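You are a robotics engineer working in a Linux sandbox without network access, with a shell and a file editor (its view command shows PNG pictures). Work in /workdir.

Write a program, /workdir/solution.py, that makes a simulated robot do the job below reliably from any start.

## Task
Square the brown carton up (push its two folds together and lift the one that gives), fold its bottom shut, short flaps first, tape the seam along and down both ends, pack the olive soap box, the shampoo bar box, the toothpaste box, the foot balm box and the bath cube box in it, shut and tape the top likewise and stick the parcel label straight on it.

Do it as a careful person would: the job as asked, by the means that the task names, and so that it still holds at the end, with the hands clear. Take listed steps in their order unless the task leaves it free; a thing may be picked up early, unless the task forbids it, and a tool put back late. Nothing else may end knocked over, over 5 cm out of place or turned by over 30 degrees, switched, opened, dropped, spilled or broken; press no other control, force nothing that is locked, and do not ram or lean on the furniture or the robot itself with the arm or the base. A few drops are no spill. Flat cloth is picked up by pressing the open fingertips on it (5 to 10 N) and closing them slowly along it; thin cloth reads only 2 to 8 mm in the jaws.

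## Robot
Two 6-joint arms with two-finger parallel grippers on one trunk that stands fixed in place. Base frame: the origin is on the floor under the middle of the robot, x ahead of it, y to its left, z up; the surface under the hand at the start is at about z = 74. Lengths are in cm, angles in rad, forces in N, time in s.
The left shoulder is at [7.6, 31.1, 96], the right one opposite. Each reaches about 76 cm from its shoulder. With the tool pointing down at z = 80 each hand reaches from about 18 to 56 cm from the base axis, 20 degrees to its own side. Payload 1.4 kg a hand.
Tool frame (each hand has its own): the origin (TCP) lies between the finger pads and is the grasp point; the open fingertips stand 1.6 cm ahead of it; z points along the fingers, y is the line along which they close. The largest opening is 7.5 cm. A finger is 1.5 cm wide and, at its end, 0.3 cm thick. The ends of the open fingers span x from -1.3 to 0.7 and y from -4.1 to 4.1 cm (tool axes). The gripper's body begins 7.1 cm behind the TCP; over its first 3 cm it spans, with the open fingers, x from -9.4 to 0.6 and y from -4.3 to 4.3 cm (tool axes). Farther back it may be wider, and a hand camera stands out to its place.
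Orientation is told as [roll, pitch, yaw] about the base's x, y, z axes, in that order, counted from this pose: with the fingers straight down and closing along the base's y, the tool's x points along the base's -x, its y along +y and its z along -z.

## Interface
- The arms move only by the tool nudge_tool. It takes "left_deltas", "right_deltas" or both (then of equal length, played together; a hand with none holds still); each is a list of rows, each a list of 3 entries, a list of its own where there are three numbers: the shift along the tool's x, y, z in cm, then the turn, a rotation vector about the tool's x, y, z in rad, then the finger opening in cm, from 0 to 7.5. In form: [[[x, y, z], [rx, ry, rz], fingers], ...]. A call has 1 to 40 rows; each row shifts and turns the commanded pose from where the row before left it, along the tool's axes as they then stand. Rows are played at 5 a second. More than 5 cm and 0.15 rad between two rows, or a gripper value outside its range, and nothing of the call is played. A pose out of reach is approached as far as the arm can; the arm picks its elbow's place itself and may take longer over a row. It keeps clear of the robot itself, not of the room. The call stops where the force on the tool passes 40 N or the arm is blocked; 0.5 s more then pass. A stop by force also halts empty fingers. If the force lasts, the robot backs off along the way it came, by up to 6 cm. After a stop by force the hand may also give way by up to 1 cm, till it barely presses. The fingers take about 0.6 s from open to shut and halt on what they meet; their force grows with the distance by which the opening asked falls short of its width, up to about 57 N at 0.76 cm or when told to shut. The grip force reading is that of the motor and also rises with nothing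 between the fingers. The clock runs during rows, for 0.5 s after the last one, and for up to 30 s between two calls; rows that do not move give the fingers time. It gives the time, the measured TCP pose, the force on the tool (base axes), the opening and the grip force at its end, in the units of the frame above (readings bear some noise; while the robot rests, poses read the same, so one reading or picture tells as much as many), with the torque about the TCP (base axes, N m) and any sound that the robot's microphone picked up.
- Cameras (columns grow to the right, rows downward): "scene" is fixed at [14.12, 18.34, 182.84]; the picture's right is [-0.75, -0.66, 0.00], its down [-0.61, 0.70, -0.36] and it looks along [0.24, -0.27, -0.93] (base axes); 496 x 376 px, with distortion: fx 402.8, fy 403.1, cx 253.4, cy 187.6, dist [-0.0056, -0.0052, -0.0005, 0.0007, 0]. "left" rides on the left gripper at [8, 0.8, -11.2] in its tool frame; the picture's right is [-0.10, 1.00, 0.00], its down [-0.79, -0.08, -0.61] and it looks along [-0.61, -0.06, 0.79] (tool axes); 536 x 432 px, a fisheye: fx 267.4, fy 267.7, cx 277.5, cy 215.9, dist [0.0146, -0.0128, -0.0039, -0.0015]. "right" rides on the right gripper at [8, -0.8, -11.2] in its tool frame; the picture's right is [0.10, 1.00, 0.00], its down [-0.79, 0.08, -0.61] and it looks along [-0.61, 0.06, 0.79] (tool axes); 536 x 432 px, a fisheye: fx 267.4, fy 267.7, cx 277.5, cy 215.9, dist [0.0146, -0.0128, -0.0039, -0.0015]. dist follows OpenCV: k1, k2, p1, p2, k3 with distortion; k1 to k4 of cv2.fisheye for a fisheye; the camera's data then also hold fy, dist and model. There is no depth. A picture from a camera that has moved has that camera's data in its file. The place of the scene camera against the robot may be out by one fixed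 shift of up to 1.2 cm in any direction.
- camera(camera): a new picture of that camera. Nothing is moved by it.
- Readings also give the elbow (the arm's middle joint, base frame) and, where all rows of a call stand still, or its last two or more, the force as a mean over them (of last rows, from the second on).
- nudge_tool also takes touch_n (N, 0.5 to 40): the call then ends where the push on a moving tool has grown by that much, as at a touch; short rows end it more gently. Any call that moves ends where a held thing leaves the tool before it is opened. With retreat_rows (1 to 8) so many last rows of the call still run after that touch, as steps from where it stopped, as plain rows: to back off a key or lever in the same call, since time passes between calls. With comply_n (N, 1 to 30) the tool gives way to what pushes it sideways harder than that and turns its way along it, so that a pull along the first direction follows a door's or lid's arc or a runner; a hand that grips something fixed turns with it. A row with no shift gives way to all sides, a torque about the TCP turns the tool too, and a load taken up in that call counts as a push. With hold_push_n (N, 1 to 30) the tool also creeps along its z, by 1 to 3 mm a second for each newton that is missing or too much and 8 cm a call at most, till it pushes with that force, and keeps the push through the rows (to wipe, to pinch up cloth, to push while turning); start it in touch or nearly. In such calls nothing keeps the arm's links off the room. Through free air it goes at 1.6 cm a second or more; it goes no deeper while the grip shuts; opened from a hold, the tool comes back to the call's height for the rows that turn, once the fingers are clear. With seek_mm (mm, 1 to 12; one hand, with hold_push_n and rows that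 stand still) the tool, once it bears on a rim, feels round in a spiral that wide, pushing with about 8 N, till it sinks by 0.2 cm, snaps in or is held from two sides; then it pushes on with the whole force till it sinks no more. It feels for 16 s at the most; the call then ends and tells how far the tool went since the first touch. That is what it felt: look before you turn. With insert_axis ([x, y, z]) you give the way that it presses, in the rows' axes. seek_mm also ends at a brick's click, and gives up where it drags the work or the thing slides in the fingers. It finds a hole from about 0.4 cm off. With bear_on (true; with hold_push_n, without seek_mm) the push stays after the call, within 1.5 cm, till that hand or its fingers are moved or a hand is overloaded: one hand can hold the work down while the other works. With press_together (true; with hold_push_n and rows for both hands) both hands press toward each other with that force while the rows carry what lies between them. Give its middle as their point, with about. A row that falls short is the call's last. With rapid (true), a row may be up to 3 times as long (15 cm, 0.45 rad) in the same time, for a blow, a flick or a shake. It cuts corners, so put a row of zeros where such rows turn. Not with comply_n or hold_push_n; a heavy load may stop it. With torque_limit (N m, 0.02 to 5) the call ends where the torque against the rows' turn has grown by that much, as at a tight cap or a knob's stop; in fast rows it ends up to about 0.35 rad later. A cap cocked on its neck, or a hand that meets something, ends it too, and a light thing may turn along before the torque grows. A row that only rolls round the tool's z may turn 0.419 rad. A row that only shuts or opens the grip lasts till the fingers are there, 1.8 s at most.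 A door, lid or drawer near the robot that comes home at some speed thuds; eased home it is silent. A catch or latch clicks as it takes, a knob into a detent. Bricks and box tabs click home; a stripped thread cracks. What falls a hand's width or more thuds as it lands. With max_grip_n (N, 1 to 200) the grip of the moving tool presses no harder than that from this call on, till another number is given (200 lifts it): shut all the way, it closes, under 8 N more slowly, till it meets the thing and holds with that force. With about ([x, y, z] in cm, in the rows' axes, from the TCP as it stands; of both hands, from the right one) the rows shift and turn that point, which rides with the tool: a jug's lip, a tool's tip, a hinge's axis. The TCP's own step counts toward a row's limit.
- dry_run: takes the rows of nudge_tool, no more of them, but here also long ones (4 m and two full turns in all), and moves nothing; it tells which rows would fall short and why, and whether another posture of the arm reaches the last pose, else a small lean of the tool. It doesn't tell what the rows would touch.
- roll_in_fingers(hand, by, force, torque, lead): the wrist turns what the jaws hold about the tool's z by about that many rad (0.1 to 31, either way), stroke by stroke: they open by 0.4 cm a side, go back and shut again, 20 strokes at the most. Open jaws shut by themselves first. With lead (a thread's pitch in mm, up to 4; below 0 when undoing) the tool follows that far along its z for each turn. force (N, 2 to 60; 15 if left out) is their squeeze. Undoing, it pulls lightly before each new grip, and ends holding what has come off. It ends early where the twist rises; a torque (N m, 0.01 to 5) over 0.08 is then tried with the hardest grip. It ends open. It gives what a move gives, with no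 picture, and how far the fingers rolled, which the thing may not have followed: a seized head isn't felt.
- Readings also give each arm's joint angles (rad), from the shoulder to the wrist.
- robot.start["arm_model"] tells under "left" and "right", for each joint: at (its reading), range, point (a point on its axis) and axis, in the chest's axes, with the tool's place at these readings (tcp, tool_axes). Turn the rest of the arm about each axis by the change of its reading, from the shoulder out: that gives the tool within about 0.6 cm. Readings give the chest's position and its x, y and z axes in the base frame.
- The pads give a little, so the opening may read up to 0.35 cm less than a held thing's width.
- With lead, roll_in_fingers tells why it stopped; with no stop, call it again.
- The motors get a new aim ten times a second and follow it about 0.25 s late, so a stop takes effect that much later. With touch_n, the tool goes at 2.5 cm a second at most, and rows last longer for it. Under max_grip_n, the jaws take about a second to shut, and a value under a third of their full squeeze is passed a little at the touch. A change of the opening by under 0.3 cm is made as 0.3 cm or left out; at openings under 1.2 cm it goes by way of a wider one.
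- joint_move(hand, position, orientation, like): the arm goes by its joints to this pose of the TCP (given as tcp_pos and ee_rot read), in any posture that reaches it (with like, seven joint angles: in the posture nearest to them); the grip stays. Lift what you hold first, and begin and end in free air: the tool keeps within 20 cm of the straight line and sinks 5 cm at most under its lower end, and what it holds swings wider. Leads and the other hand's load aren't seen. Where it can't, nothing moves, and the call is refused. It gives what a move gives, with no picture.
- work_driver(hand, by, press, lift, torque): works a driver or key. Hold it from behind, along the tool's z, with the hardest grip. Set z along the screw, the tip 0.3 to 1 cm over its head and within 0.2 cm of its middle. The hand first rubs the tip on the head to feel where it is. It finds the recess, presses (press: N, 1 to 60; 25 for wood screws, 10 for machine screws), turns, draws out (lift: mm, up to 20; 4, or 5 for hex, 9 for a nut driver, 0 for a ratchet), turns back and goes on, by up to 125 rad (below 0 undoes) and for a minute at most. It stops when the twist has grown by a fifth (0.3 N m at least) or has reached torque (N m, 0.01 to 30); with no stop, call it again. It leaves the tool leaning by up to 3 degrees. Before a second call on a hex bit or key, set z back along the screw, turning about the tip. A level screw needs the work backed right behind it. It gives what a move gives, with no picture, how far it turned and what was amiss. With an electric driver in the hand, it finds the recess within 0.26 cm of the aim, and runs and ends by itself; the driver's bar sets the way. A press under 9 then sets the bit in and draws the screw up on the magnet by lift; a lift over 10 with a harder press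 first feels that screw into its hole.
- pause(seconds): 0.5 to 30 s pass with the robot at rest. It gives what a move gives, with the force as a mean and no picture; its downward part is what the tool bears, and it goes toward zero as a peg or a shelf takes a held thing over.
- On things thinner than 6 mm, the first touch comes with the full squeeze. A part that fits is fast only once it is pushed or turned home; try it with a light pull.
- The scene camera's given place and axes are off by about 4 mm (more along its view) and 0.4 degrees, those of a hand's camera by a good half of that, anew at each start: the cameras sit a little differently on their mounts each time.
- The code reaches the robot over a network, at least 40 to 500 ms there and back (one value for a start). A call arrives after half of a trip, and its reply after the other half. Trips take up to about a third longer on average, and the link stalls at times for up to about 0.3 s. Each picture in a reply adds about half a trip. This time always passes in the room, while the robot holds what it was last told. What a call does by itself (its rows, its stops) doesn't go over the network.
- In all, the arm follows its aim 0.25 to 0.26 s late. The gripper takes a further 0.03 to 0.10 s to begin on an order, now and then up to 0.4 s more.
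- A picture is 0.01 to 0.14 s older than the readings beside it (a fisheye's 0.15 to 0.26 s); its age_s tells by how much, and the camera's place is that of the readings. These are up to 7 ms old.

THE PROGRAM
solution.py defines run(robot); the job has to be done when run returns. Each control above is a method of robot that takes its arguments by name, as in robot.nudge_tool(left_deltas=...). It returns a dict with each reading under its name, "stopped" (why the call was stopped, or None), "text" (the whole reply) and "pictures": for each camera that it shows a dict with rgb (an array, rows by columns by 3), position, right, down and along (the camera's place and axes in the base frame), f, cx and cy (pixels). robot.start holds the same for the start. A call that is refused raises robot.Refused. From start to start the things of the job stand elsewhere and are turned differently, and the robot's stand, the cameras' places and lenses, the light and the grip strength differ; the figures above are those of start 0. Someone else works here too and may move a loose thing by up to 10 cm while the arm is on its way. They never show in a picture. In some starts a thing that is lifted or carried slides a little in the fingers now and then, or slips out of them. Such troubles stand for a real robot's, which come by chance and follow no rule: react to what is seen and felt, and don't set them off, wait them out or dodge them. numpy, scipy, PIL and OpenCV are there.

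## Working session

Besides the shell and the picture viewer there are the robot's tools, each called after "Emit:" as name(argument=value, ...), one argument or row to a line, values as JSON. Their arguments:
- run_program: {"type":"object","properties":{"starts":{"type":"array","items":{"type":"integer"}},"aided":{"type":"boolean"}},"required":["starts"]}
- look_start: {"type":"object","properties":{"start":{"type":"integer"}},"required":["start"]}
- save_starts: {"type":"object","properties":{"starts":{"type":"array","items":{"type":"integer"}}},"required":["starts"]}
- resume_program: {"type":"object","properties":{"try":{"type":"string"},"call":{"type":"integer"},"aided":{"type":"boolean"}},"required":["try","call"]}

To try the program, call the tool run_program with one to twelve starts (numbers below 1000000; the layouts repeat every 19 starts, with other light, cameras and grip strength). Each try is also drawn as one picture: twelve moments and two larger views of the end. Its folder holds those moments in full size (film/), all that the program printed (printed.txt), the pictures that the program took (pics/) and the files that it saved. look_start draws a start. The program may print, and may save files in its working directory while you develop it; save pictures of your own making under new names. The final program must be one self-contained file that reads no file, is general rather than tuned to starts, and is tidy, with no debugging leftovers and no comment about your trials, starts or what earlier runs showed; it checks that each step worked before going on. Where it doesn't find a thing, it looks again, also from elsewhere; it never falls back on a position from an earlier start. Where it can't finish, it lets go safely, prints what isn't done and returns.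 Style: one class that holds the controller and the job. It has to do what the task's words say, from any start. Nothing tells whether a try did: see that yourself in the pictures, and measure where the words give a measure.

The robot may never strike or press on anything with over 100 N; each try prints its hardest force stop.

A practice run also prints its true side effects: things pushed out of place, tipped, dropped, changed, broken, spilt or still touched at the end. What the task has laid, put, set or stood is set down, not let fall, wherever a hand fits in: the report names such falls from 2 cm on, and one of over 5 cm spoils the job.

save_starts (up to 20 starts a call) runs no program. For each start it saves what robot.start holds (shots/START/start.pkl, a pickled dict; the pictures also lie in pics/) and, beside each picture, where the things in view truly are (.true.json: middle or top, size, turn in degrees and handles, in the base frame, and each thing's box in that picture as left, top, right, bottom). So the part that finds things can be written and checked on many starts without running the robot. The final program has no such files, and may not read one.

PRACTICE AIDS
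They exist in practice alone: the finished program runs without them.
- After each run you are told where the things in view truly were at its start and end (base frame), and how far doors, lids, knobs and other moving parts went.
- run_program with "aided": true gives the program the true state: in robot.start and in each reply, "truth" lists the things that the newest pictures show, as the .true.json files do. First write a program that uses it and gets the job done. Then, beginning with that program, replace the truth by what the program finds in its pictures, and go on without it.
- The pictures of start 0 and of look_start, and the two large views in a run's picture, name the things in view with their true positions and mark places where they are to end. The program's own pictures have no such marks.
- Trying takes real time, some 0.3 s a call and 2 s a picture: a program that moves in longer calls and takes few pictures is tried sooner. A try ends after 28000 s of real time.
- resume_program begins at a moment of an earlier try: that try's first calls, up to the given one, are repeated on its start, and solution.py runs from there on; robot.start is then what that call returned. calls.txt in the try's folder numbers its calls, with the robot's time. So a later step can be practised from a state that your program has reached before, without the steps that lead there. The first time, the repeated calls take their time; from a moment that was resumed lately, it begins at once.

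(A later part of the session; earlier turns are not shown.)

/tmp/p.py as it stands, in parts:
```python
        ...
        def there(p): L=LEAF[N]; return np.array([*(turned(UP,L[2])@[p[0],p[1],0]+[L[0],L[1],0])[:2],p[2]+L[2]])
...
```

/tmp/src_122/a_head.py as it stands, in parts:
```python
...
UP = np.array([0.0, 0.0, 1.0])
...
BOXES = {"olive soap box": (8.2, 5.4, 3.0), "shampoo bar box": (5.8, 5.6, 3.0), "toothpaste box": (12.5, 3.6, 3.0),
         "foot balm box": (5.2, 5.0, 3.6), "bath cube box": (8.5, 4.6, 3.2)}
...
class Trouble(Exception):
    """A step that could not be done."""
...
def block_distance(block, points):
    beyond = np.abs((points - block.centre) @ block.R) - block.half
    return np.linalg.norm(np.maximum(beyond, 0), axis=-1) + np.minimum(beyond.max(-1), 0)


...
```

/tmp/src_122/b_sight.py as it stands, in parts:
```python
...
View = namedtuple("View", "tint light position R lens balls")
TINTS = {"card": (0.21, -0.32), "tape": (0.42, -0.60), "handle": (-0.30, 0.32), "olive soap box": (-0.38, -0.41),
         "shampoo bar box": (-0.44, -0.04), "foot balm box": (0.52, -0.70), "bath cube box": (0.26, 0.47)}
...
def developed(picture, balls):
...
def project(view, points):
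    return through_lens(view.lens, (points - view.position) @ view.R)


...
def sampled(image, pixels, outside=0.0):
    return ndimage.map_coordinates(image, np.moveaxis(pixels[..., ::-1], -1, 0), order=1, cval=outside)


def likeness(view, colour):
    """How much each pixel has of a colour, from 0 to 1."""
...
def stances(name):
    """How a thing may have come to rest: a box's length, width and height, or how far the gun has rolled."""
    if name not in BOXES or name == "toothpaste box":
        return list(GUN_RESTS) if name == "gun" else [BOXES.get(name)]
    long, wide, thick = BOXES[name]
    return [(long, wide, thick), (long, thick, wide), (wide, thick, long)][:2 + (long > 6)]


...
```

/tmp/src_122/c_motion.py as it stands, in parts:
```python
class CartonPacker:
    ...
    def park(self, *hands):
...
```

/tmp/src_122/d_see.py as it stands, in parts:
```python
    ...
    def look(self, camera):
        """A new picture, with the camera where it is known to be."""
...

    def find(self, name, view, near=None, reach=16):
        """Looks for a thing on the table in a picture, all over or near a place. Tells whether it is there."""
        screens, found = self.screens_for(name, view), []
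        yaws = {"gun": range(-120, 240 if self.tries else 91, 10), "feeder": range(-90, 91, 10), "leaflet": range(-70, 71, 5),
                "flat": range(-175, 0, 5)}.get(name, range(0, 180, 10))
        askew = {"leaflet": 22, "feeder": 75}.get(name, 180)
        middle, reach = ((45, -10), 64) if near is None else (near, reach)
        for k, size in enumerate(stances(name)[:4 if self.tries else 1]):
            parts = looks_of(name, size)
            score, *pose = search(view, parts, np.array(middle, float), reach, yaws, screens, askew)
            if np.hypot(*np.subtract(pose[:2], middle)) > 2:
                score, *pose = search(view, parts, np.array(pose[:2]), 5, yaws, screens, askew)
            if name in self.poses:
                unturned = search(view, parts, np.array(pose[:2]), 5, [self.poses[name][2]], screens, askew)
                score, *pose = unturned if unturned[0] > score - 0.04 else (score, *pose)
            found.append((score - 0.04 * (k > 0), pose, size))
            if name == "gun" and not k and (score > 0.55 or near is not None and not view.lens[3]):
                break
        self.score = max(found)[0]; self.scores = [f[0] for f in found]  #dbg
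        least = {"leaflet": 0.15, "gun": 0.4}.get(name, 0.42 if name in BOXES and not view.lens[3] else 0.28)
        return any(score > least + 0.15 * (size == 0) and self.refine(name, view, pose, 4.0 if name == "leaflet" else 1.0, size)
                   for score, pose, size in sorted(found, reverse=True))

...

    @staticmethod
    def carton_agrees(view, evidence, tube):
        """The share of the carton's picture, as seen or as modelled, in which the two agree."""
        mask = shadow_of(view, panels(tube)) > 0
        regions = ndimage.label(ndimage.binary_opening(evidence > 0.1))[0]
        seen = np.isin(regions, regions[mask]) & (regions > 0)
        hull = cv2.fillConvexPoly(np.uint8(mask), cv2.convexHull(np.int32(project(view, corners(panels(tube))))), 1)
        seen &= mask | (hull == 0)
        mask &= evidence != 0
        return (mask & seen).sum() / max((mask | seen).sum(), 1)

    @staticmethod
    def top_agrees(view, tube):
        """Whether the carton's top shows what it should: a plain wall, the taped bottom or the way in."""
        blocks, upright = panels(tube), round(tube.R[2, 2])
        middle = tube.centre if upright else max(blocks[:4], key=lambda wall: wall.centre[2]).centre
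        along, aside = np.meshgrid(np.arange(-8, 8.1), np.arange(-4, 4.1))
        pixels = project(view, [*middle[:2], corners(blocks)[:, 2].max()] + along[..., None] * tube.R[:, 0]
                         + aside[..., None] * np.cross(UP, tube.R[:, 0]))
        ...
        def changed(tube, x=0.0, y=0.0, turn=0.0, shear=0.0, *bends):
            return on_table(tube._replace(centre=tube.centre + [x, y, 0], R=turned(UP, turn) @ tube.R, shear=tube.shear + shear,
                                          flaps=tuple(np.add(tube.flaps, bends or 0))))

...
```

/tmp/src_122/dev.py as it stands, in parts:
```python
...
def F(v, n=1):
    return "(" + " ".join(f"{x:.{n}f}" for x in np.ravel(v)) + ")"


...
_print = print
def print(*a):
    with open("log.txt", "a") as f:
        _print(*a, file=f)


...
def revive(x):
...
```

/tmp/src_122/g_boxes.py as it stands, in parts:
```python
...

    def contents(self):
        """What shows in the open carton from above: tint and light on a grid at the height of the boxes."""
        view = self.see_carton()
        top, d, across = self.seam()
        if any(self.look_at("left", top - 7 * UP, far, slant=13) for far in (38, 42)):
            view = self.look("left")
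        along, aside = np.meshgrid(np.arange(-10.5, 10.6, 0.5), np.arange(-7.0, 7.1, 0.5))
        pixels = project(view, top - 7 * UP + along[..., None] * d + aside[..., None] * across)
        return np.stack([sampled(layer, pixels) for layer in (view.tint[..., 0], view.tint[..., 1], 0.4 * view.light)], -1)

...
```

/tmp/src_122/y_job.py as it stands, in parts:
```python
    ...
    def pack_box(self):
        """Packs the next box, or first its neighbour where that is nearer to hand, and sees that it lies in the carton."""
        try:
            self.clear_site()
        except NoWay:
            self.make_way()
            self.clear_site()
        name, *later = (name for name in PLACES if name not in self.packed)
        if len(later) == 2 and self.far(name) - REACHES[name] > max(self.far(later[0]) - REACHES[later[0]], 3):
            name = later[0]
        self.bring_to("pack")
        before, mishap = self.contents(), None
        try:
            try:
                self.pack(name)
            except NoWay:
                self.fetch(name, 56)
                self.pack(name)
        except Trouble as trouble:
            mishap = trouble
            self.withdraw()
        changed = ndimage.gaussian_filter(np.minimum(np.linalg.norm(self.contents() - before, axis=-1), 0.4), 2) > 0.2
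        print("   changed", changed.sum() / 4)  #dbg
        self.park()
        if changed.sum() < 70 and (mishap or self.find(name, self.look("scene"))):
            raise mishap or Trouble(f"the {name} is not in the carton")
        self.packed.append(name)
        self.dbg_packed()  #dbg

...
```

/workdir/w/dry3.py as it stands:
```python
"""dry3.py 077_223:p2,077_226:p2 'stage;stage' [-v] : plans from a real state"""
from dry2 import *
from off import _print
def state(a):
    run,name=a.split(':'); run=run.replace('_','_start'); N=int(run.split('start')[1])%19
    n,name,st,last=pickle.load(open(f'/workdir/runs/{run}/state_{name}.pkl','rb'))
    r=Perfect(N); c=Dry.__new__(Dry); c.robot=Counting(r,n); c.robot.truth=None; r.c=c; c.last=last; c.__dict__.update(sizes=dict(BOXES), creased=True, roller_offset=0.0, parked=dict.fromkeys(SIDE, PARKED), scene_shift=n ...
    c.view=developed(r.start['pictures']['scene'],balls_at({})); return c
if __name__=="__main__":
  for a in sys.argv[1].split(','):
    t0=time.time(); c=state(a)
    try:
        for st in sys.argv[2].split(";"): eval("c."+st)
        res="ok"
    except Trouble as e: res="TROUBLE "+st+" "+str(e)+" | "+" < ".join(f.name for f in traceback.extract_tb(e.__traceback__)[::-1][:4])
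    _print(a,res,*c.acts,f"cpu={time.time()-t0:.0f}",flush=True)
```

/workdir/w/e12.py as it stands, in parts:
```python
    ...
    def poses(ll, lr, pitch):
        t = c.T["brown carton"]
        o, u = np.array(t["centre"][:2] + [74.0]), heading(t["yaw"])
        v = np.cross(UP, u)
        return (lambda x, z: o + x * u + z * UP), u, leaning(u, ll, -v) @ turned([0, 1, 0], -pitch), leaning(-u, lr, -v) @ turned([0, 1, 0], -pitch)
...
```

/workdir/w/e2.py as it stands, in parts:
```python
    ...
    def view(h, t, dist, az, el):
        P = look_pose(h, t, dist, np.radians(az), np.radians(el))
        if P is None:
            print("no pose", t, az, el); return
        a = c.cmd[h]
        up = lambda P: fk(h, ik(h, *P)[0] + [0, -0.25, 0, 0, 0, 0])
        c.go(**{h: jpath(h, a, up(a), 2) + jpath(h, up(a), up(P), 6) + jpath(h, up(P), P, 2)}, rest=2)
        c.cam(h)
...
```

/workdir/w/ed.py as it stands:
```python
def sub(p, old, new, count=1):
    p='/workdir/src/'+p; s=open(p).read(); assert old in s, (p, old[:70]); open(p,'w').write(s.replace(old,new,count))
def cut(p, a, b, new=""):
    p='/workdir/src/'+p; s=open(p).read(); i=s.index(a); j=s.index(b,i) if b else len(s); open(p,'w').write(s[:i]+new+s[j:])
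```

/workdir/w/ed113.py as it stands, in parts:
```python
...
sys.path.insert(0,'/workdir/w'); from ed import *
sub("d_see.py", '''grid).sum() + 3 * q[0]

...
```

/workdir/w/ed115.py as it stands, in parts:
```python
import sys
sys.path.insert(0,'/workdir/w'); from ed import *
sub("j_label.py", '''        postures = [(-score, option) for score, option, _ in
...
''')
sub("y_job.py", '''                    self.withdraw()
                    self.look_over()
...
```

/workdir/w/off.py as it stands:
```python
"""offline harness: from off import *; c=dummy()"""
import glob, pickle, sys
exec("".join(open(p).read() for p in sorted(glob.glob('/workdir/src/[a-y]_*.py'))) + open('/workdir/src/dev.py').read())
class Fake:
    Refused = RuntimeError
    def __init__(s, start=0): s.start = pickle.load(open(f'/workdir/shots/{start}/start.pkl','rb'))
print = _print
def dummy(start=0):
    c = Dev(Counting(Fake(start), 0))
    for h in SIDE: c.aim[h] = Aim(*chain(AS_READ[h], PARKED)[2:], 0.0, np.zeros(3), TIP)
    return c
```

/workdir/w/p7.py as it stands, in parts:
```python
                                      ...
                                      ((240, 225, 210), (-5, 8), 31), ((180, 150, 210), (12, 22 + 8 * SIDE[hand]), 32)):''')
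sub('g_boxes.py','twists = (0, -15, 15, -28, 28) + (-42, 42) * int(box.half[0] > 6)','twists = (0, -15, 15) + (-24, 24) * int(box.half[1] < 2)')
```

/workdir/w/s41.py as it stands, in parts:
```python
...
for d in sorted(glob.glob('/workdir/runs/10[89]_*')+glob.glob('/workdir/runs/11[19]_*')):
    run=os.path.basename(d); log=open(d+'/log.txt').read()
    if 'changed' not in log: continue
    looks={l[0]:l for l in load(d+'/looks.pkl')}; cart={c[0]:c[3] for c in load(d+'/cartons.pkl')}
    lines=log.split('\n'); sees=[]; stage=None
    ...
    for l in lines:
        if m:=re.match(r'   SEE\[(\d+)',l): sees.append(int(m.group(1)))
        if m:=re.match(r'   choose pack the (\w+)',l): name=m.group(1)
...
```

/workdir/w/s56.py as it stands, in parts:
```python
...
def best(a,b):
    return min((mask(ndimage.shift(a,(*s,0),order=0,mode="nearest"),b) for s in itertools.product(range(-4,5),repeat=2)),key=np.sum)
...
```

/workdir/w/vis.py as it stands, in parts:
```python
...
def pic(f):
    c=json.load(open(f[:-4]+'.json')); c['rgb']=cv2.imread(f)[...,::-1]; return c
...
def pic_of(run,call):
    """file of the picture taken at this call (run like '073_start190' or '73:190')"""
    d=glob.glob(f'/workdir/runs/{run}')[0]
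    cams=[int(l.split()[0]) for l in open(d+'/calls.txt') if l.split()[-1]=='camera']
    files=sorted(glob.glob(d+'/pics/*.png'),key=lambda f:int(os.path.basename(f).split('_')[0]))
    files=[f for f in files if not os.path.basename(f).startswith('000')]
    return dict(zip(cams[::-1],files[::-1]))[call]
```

```bash
cd /workdir; grep -n "def note" -A16 src/*.py | cut -d- -f3- | head -30; cat > w/ed116.py <<'E'
import sys
sys.path.insert(0,'/workdir/w'); from ed import *
sub("d_see.py", '''    def find(self, name, view, near=None, reach=16):
        """Looks for a thing on the table in a picture, all over or near a place. Tells whether it is there."""
''', '''    def find(self, name, view, near=None, reach=16, fallen=False):
        """Looks for a thing on the table in a picture, all over or near a place; after a trouble, also as it may
        have fallen. Tells whether it is there."""
''')
sub("d_see.py", "stances(name)[:4 if self.tries else 1]", "stances(name)[:4 if self.tries or fallen else 1]")
sub("g_boxes.py", '''    @staticmethod
    def lying(name, spot, turn):
''', '''    @staticmethod
    def changes(before, after):
        """Where two such grids differ, when they are laid on each other as they fit best."""
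        def differ(shift):
            off = np.linalg.norm(after - ndimage.shift(before, (*shift, 0), order=0, mode="nearest"), axis=-1)
            return ndimage.gaussian_filter(np.minimum(off, 0.4), 2) > 0.2

        return min(map(differ, itertools.product(range(-4, 5), repeat=2)), key=np.sum)

    def left_out(self, name):
        """Whether a box is seen on the table, outside the carton."""
        self.park()
        return (self.find(name, self.look("scene"), fallen=True)
                and block_distance(self.blocks["carton"][0], self.blocks[name][0].centre) > 0)

    @staticmethod
    def lying(name, spot, turn):
''')
cut("y_job.py", "        changed = ndimage.gaussian_filter(", "        self.packed.append(name)", '''        changed = self.changes(before, self.contents())
        print("   changed", changed.sum() / 4, np.flatnonzero(changed.any(0))[[0, -1]] / 2 - 10.5 if changed.any() else "")  #dbg
        arrived = changed.sum() > 70
        if mishap and not arrived or (mishap or not arrived) and self.left_out(name):
            raise mishap or Trouble(f"the {name} is not in the carton")
        self.park()
''')
E
python3 w/ed116.py; grep -n "def pack_box" -A32 src/y_job.py; cat w/ed.py
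```

```text
src/e_job.py:13:    def note(self, tube):
        """Takes the carton to be there and in that shape."""
        self.carton = tube
        self.keep_clear_of(tube)

    def keep_clear_of(self, tube):
        parts = panels(tube)
        spread = (corners(parts) - tube.centre) @ tube.R
        low, high = spread.min(0), spread.max(0)
        self.blocks.update({"carton": [Block(tube.centre + tube.R @ (low + high) / 2, tube.R, (high - low) / 2)],
                            "walls": parts[:8], "short flaps": parts[8::2], "long flaps": parts[9::2]})

    def square_up(self):
        """Pushes the two folds together, lifts the right one and bends the walls up."""
        flat = self.carton
        u = flat.R[:, 0]
        v = np.cross(UP, u)
134:    def pack_box(self):
135-        """Packs the next box, or first its neighbour where that is nearer to hand, and sees that it lies in the carton."""
136-        try:
137-            self.clear_site()
138-        except NoWay:
139-            self.make_way()
140-            self.clear_site()
141-        name, *later = (name for name in PLACES if name not in self.packed)
142-        if len(later) == 2 and self.far(name) - REACHES[name] > max(self.far(later[0]) - REACHES[later[0]], 3):
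143-            name = later[0]
144-        self.bring_to("pack")
145-        before, mishap = self.contents(), None
146-        try:
147-            try:
148-                self.pack(name)
149-            except NoWay:
150-                self.fetch(name, 56)
151-                self.pack(name)
152-        except Trouble as trouble:
153-            mishap = trouble
154-            self.withdraw()
155-        changed = self.changes(before, self.contents())
156-        print("   changed", changed.sum() / 4, np.flatnonzero(changed.any(0))[[0, -1]] / 2 - 10.5 if changed.any() else "")  #dbg
157-        arrived = changed.sum() > 70
158-        if mishap and not arrived or (mishap or not arrived) and self.left_out(name):
159-            raise mishap or Trouble(f"the {name} is not in the carton")
160-        self.park()
161-        self.packed.append(name)
162-        self.dbg_packed()  #dbg
163-
164-    def stick_label(self):
165-        """Sticks the label on, and sees that it lies straight."""
166-        if self.carrying["right"] or not self.label_shows():
def sub(p, old, new, count=1):
    p='/workdir/src/'+p; s=open(p).read(); assert old in s, (p, old[:70]); open(p,'w').write(s.replace(old,new,count))
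def cut(p, a, b, new=""):
    p='/workdir/src/'+p; s=open(p).read(); i=s.index(a); j=s.index(b,i) if b else len(s); open(p,'w').write(s[:i]+new+s[j:])
```

```bash
cd /workdir; cat > w/s57.py <<'E'
from vis import *
from off import _print
import re,off
def load(f):
    out=[]
    with open(f,'rb') as h:
        while True:
            try: out.append(revive(pickle.load(h)))
            except EOFError: return out
import builtins
n=bad=0
for d in sorted(glob.glob('/workdir/runs/119_*')):
    run=os.path.basename(d); lines=open(d+'/log.txt').read().split('\n')
    looks={l[0]:l for l in load(d+'/looks.pkl')}; sees=[]; c=dummy(); c.dbg_find=lambda *a,**k:None
    for l in lines:
        if m:=re.match(r'   SEE\[(\d+)',l): sees.append(int(m.group(1)))
        if m:=re.match(r'   choose pack the ([\w ]+) \[',l): name=m.group(1)
        if l.startswith('   changed') and float(l.split()[1])>17:
            L=looks[sees[-1]]; v=L[2]; dv=developed(pic(pic_of(run,sees[-1])),v.balls); v=v._replace(tint=dv.tint,light=dv.light)
            c.blocks,c.poses=dict(L[7]),dict(L[8]); c.sizes=dict(BOXES,gun=0)
            f=c.find(name,v,fallen=True); n+=1
            if f:
                dist=block_distance(c.blocks["carton"][0], c.blocks[name][0].centre); bad+=dist>0
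                _print(run,name,'found',c.poses[name].round(1),'dist',round(dist,1))
_print(n,bad)
E
time w/py s57.py 2>&1 | grep -v "find\[" | tail -30
```

```text
119_start414 toothpaste box found [ 26.6   3.4 224.8] dist 0.5
119_start415 toothpaste box found [ 17.8 -15.3 -89.4] dist 17.5
119_start417 toothpaste box found [59.3 52.9 40.3] dist 44.8
119_start418 toothpaste box found [ 27.1   8.  -90.3] dist 3.6
60 4
real	2m27.245s
user	2m22.612s
sys	0m4.703s
```

```bash
cd /workdir; cat > w/s58.py <<'E'
from off import *
from off import _print
data=pickle.load(open('/tmp/contents.pkl','rb'))
full={n.split()[0]:n for n in BOXES}
def area(g,name,thr):
    v=View(np.float32(g[...,:2]),g[...,2]/.4,None,None,None,None)
    if name=="toothpaste box": return ((np.abs(v.tint).max(-1)<thr*0.4)&(v.light>-0.9)).sum()/4
    return (likeness(v,name)>thr).sum()/4
for thr in (0.4,0.6,0.8):
    res={}
    for i,(run,name,ch,a,b) in enumerate(data):
        real=(ndimage.gaussian_filter(np.minimum(np.linalg.norm(a-b,axis=-1),0.4),2)>0.2).sum()>40
        s=ndimage.shift(a,(2,3,0),order=0,mode="nearest")
        if real: res.setdefault(name,[]).append((area(a,full[name],thr),area(b,full[name],thr)-area(a,full[name],thr),area(s,full[name],thr)-area(a,full[name],thr)))
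    _print(thr)
    for k,v in res.items():
        v=np.array(v); _print('  ',k,len(v),'min',v.min(0),'med',np.median(v,0),'max',v.max(0))
E
w/py s58.py
```

```text
0.4
   shampoo 42 min [ 0.   16.25  0.  ] med [ 0.   23.25  0.  ] max [ 0.  25.5  0. ]
   foot 41 min [ 81.25 -17.75 -22.25] med [134.5   27.     3.25] max [240.25  42.75  13.75]
   olive 40 min [ 0.   26.75 -2.  ] med [ 1.   31.25  0.  ] max [ 8.75 34.5   7.5 ]
   bath 40 min [ 0.  26.5  0. ] med [ 0.  30.5  0. ] max [ 0.  34.5  0. ]
   toothpaste 40 min [ 2.5 29.  -5. ] med [22.   38.75 -1.25] max [35.25 55.    3.5 ]
0.6
   shampoo 42 min [ 0.   15.25  0.  ] med [ 0.   21.75  0.  ] max [ 0.   24.75  0.  ]
   foot 41 min [ 14.     7.25 -16.  ] med [38.5 33.  -4.5] max [65.  43.  11.5]
   olive 40 min [ 0. 27. -1.] med [ 0.   29.75  0.  ] max [ 3.   33.    5.25]
   bath 40 min [ 0.   24.75  0.  ] med [ 0.    29.375  0.   ] max [ 0.   33.25  0.  ]
   toothpaste 40 min [27.25 23.   -8.  ] med [43.5  31.25 -1.  ] max [57.25 48.25  7.25]
0.8
   shampoo 42 min [ 0. 13.  0.] med [ 0.   20.25  0.  ] max [ 0.  23.5  0. ]
   foot 41 min [ 0.  26.  -1.5] med [ 0.75 33.    0.  ] max [ 6.75 36.5   1.  ]
   olive 40 min [ 0. 24.  0.] med [ 0.   26.25  0.  ] max [ 0.75 29.25  2.25]
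   bath 40 min [ 0.   21.75  0.  ] med [ 0.   26.25  0.  ] max [ 0.  30.5  0. ]
   toothpaste 40 min [ 39.75  16.25 -10.5 ] med [51.75  28.5   -1.125] max [84.25 40.75 11.25]
```

```bash
cd /workdir; cp /tmp/src_122/*.py src/; cat > w/ed116.py <<'E'
import sys
sys.path.insert(0,'/workdir/w'); from ed import *
sub("g_boxes.py", '''    def contents(self):
        """What shows in the open carton from above: tint and light on a grid at the height of the boxes."""
''', '''    def shows_inside(self, name):
        """The places in the open carton, along and across it and 0.5 cm apart, at which a box's colour shows from above."""
''')
cut("g_boxes.py", "        along, aside = np.meshgrid(np.arange(-10.5, 10.6, 0.5)", "    @staticmethod\n    def lying", '''        colour = likeness(view, name) if name in TINTS else (np.abs(view.tint).max(-1) < 0.16) & (view.light > -0.9)
        places = np.mgrid[-10.5:10.6:0.5, -7:7.1:0.5].reshape(2, -1).T
        return places[sampled(np.float32(colour), project(view, top - 7 * UP + places @ [d, across])) > 0.75]

''')
sub("y_job.py", "before, mishap = self.contents(), None", "before, mishap = self.shows_inside(name), None")
cut("y_job.py", "        changed = ndimage.gaussian_filter(", "        self.packed.append(name)", '''        after = self.shows_inside(name)
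        print("   changed", len(before) / 4, (len(after) - len(before)) / 4, F(np.percentile(after[:, 0], [0, 20, 50, 80, 100])) if len(after) else "")  #dbg
        self.park()
        if len(after) < len(before) + 34 and (mishap or self.find(name, self.look("scene"))):
            raise mishap or Trouble(f"the {name} is not in the carton")
''')
E
python3 w/ed116.py; grep -n "contents" src/*.py w/dry3.py; python3 build.py w/e42.py
```

```text
(no output)
```

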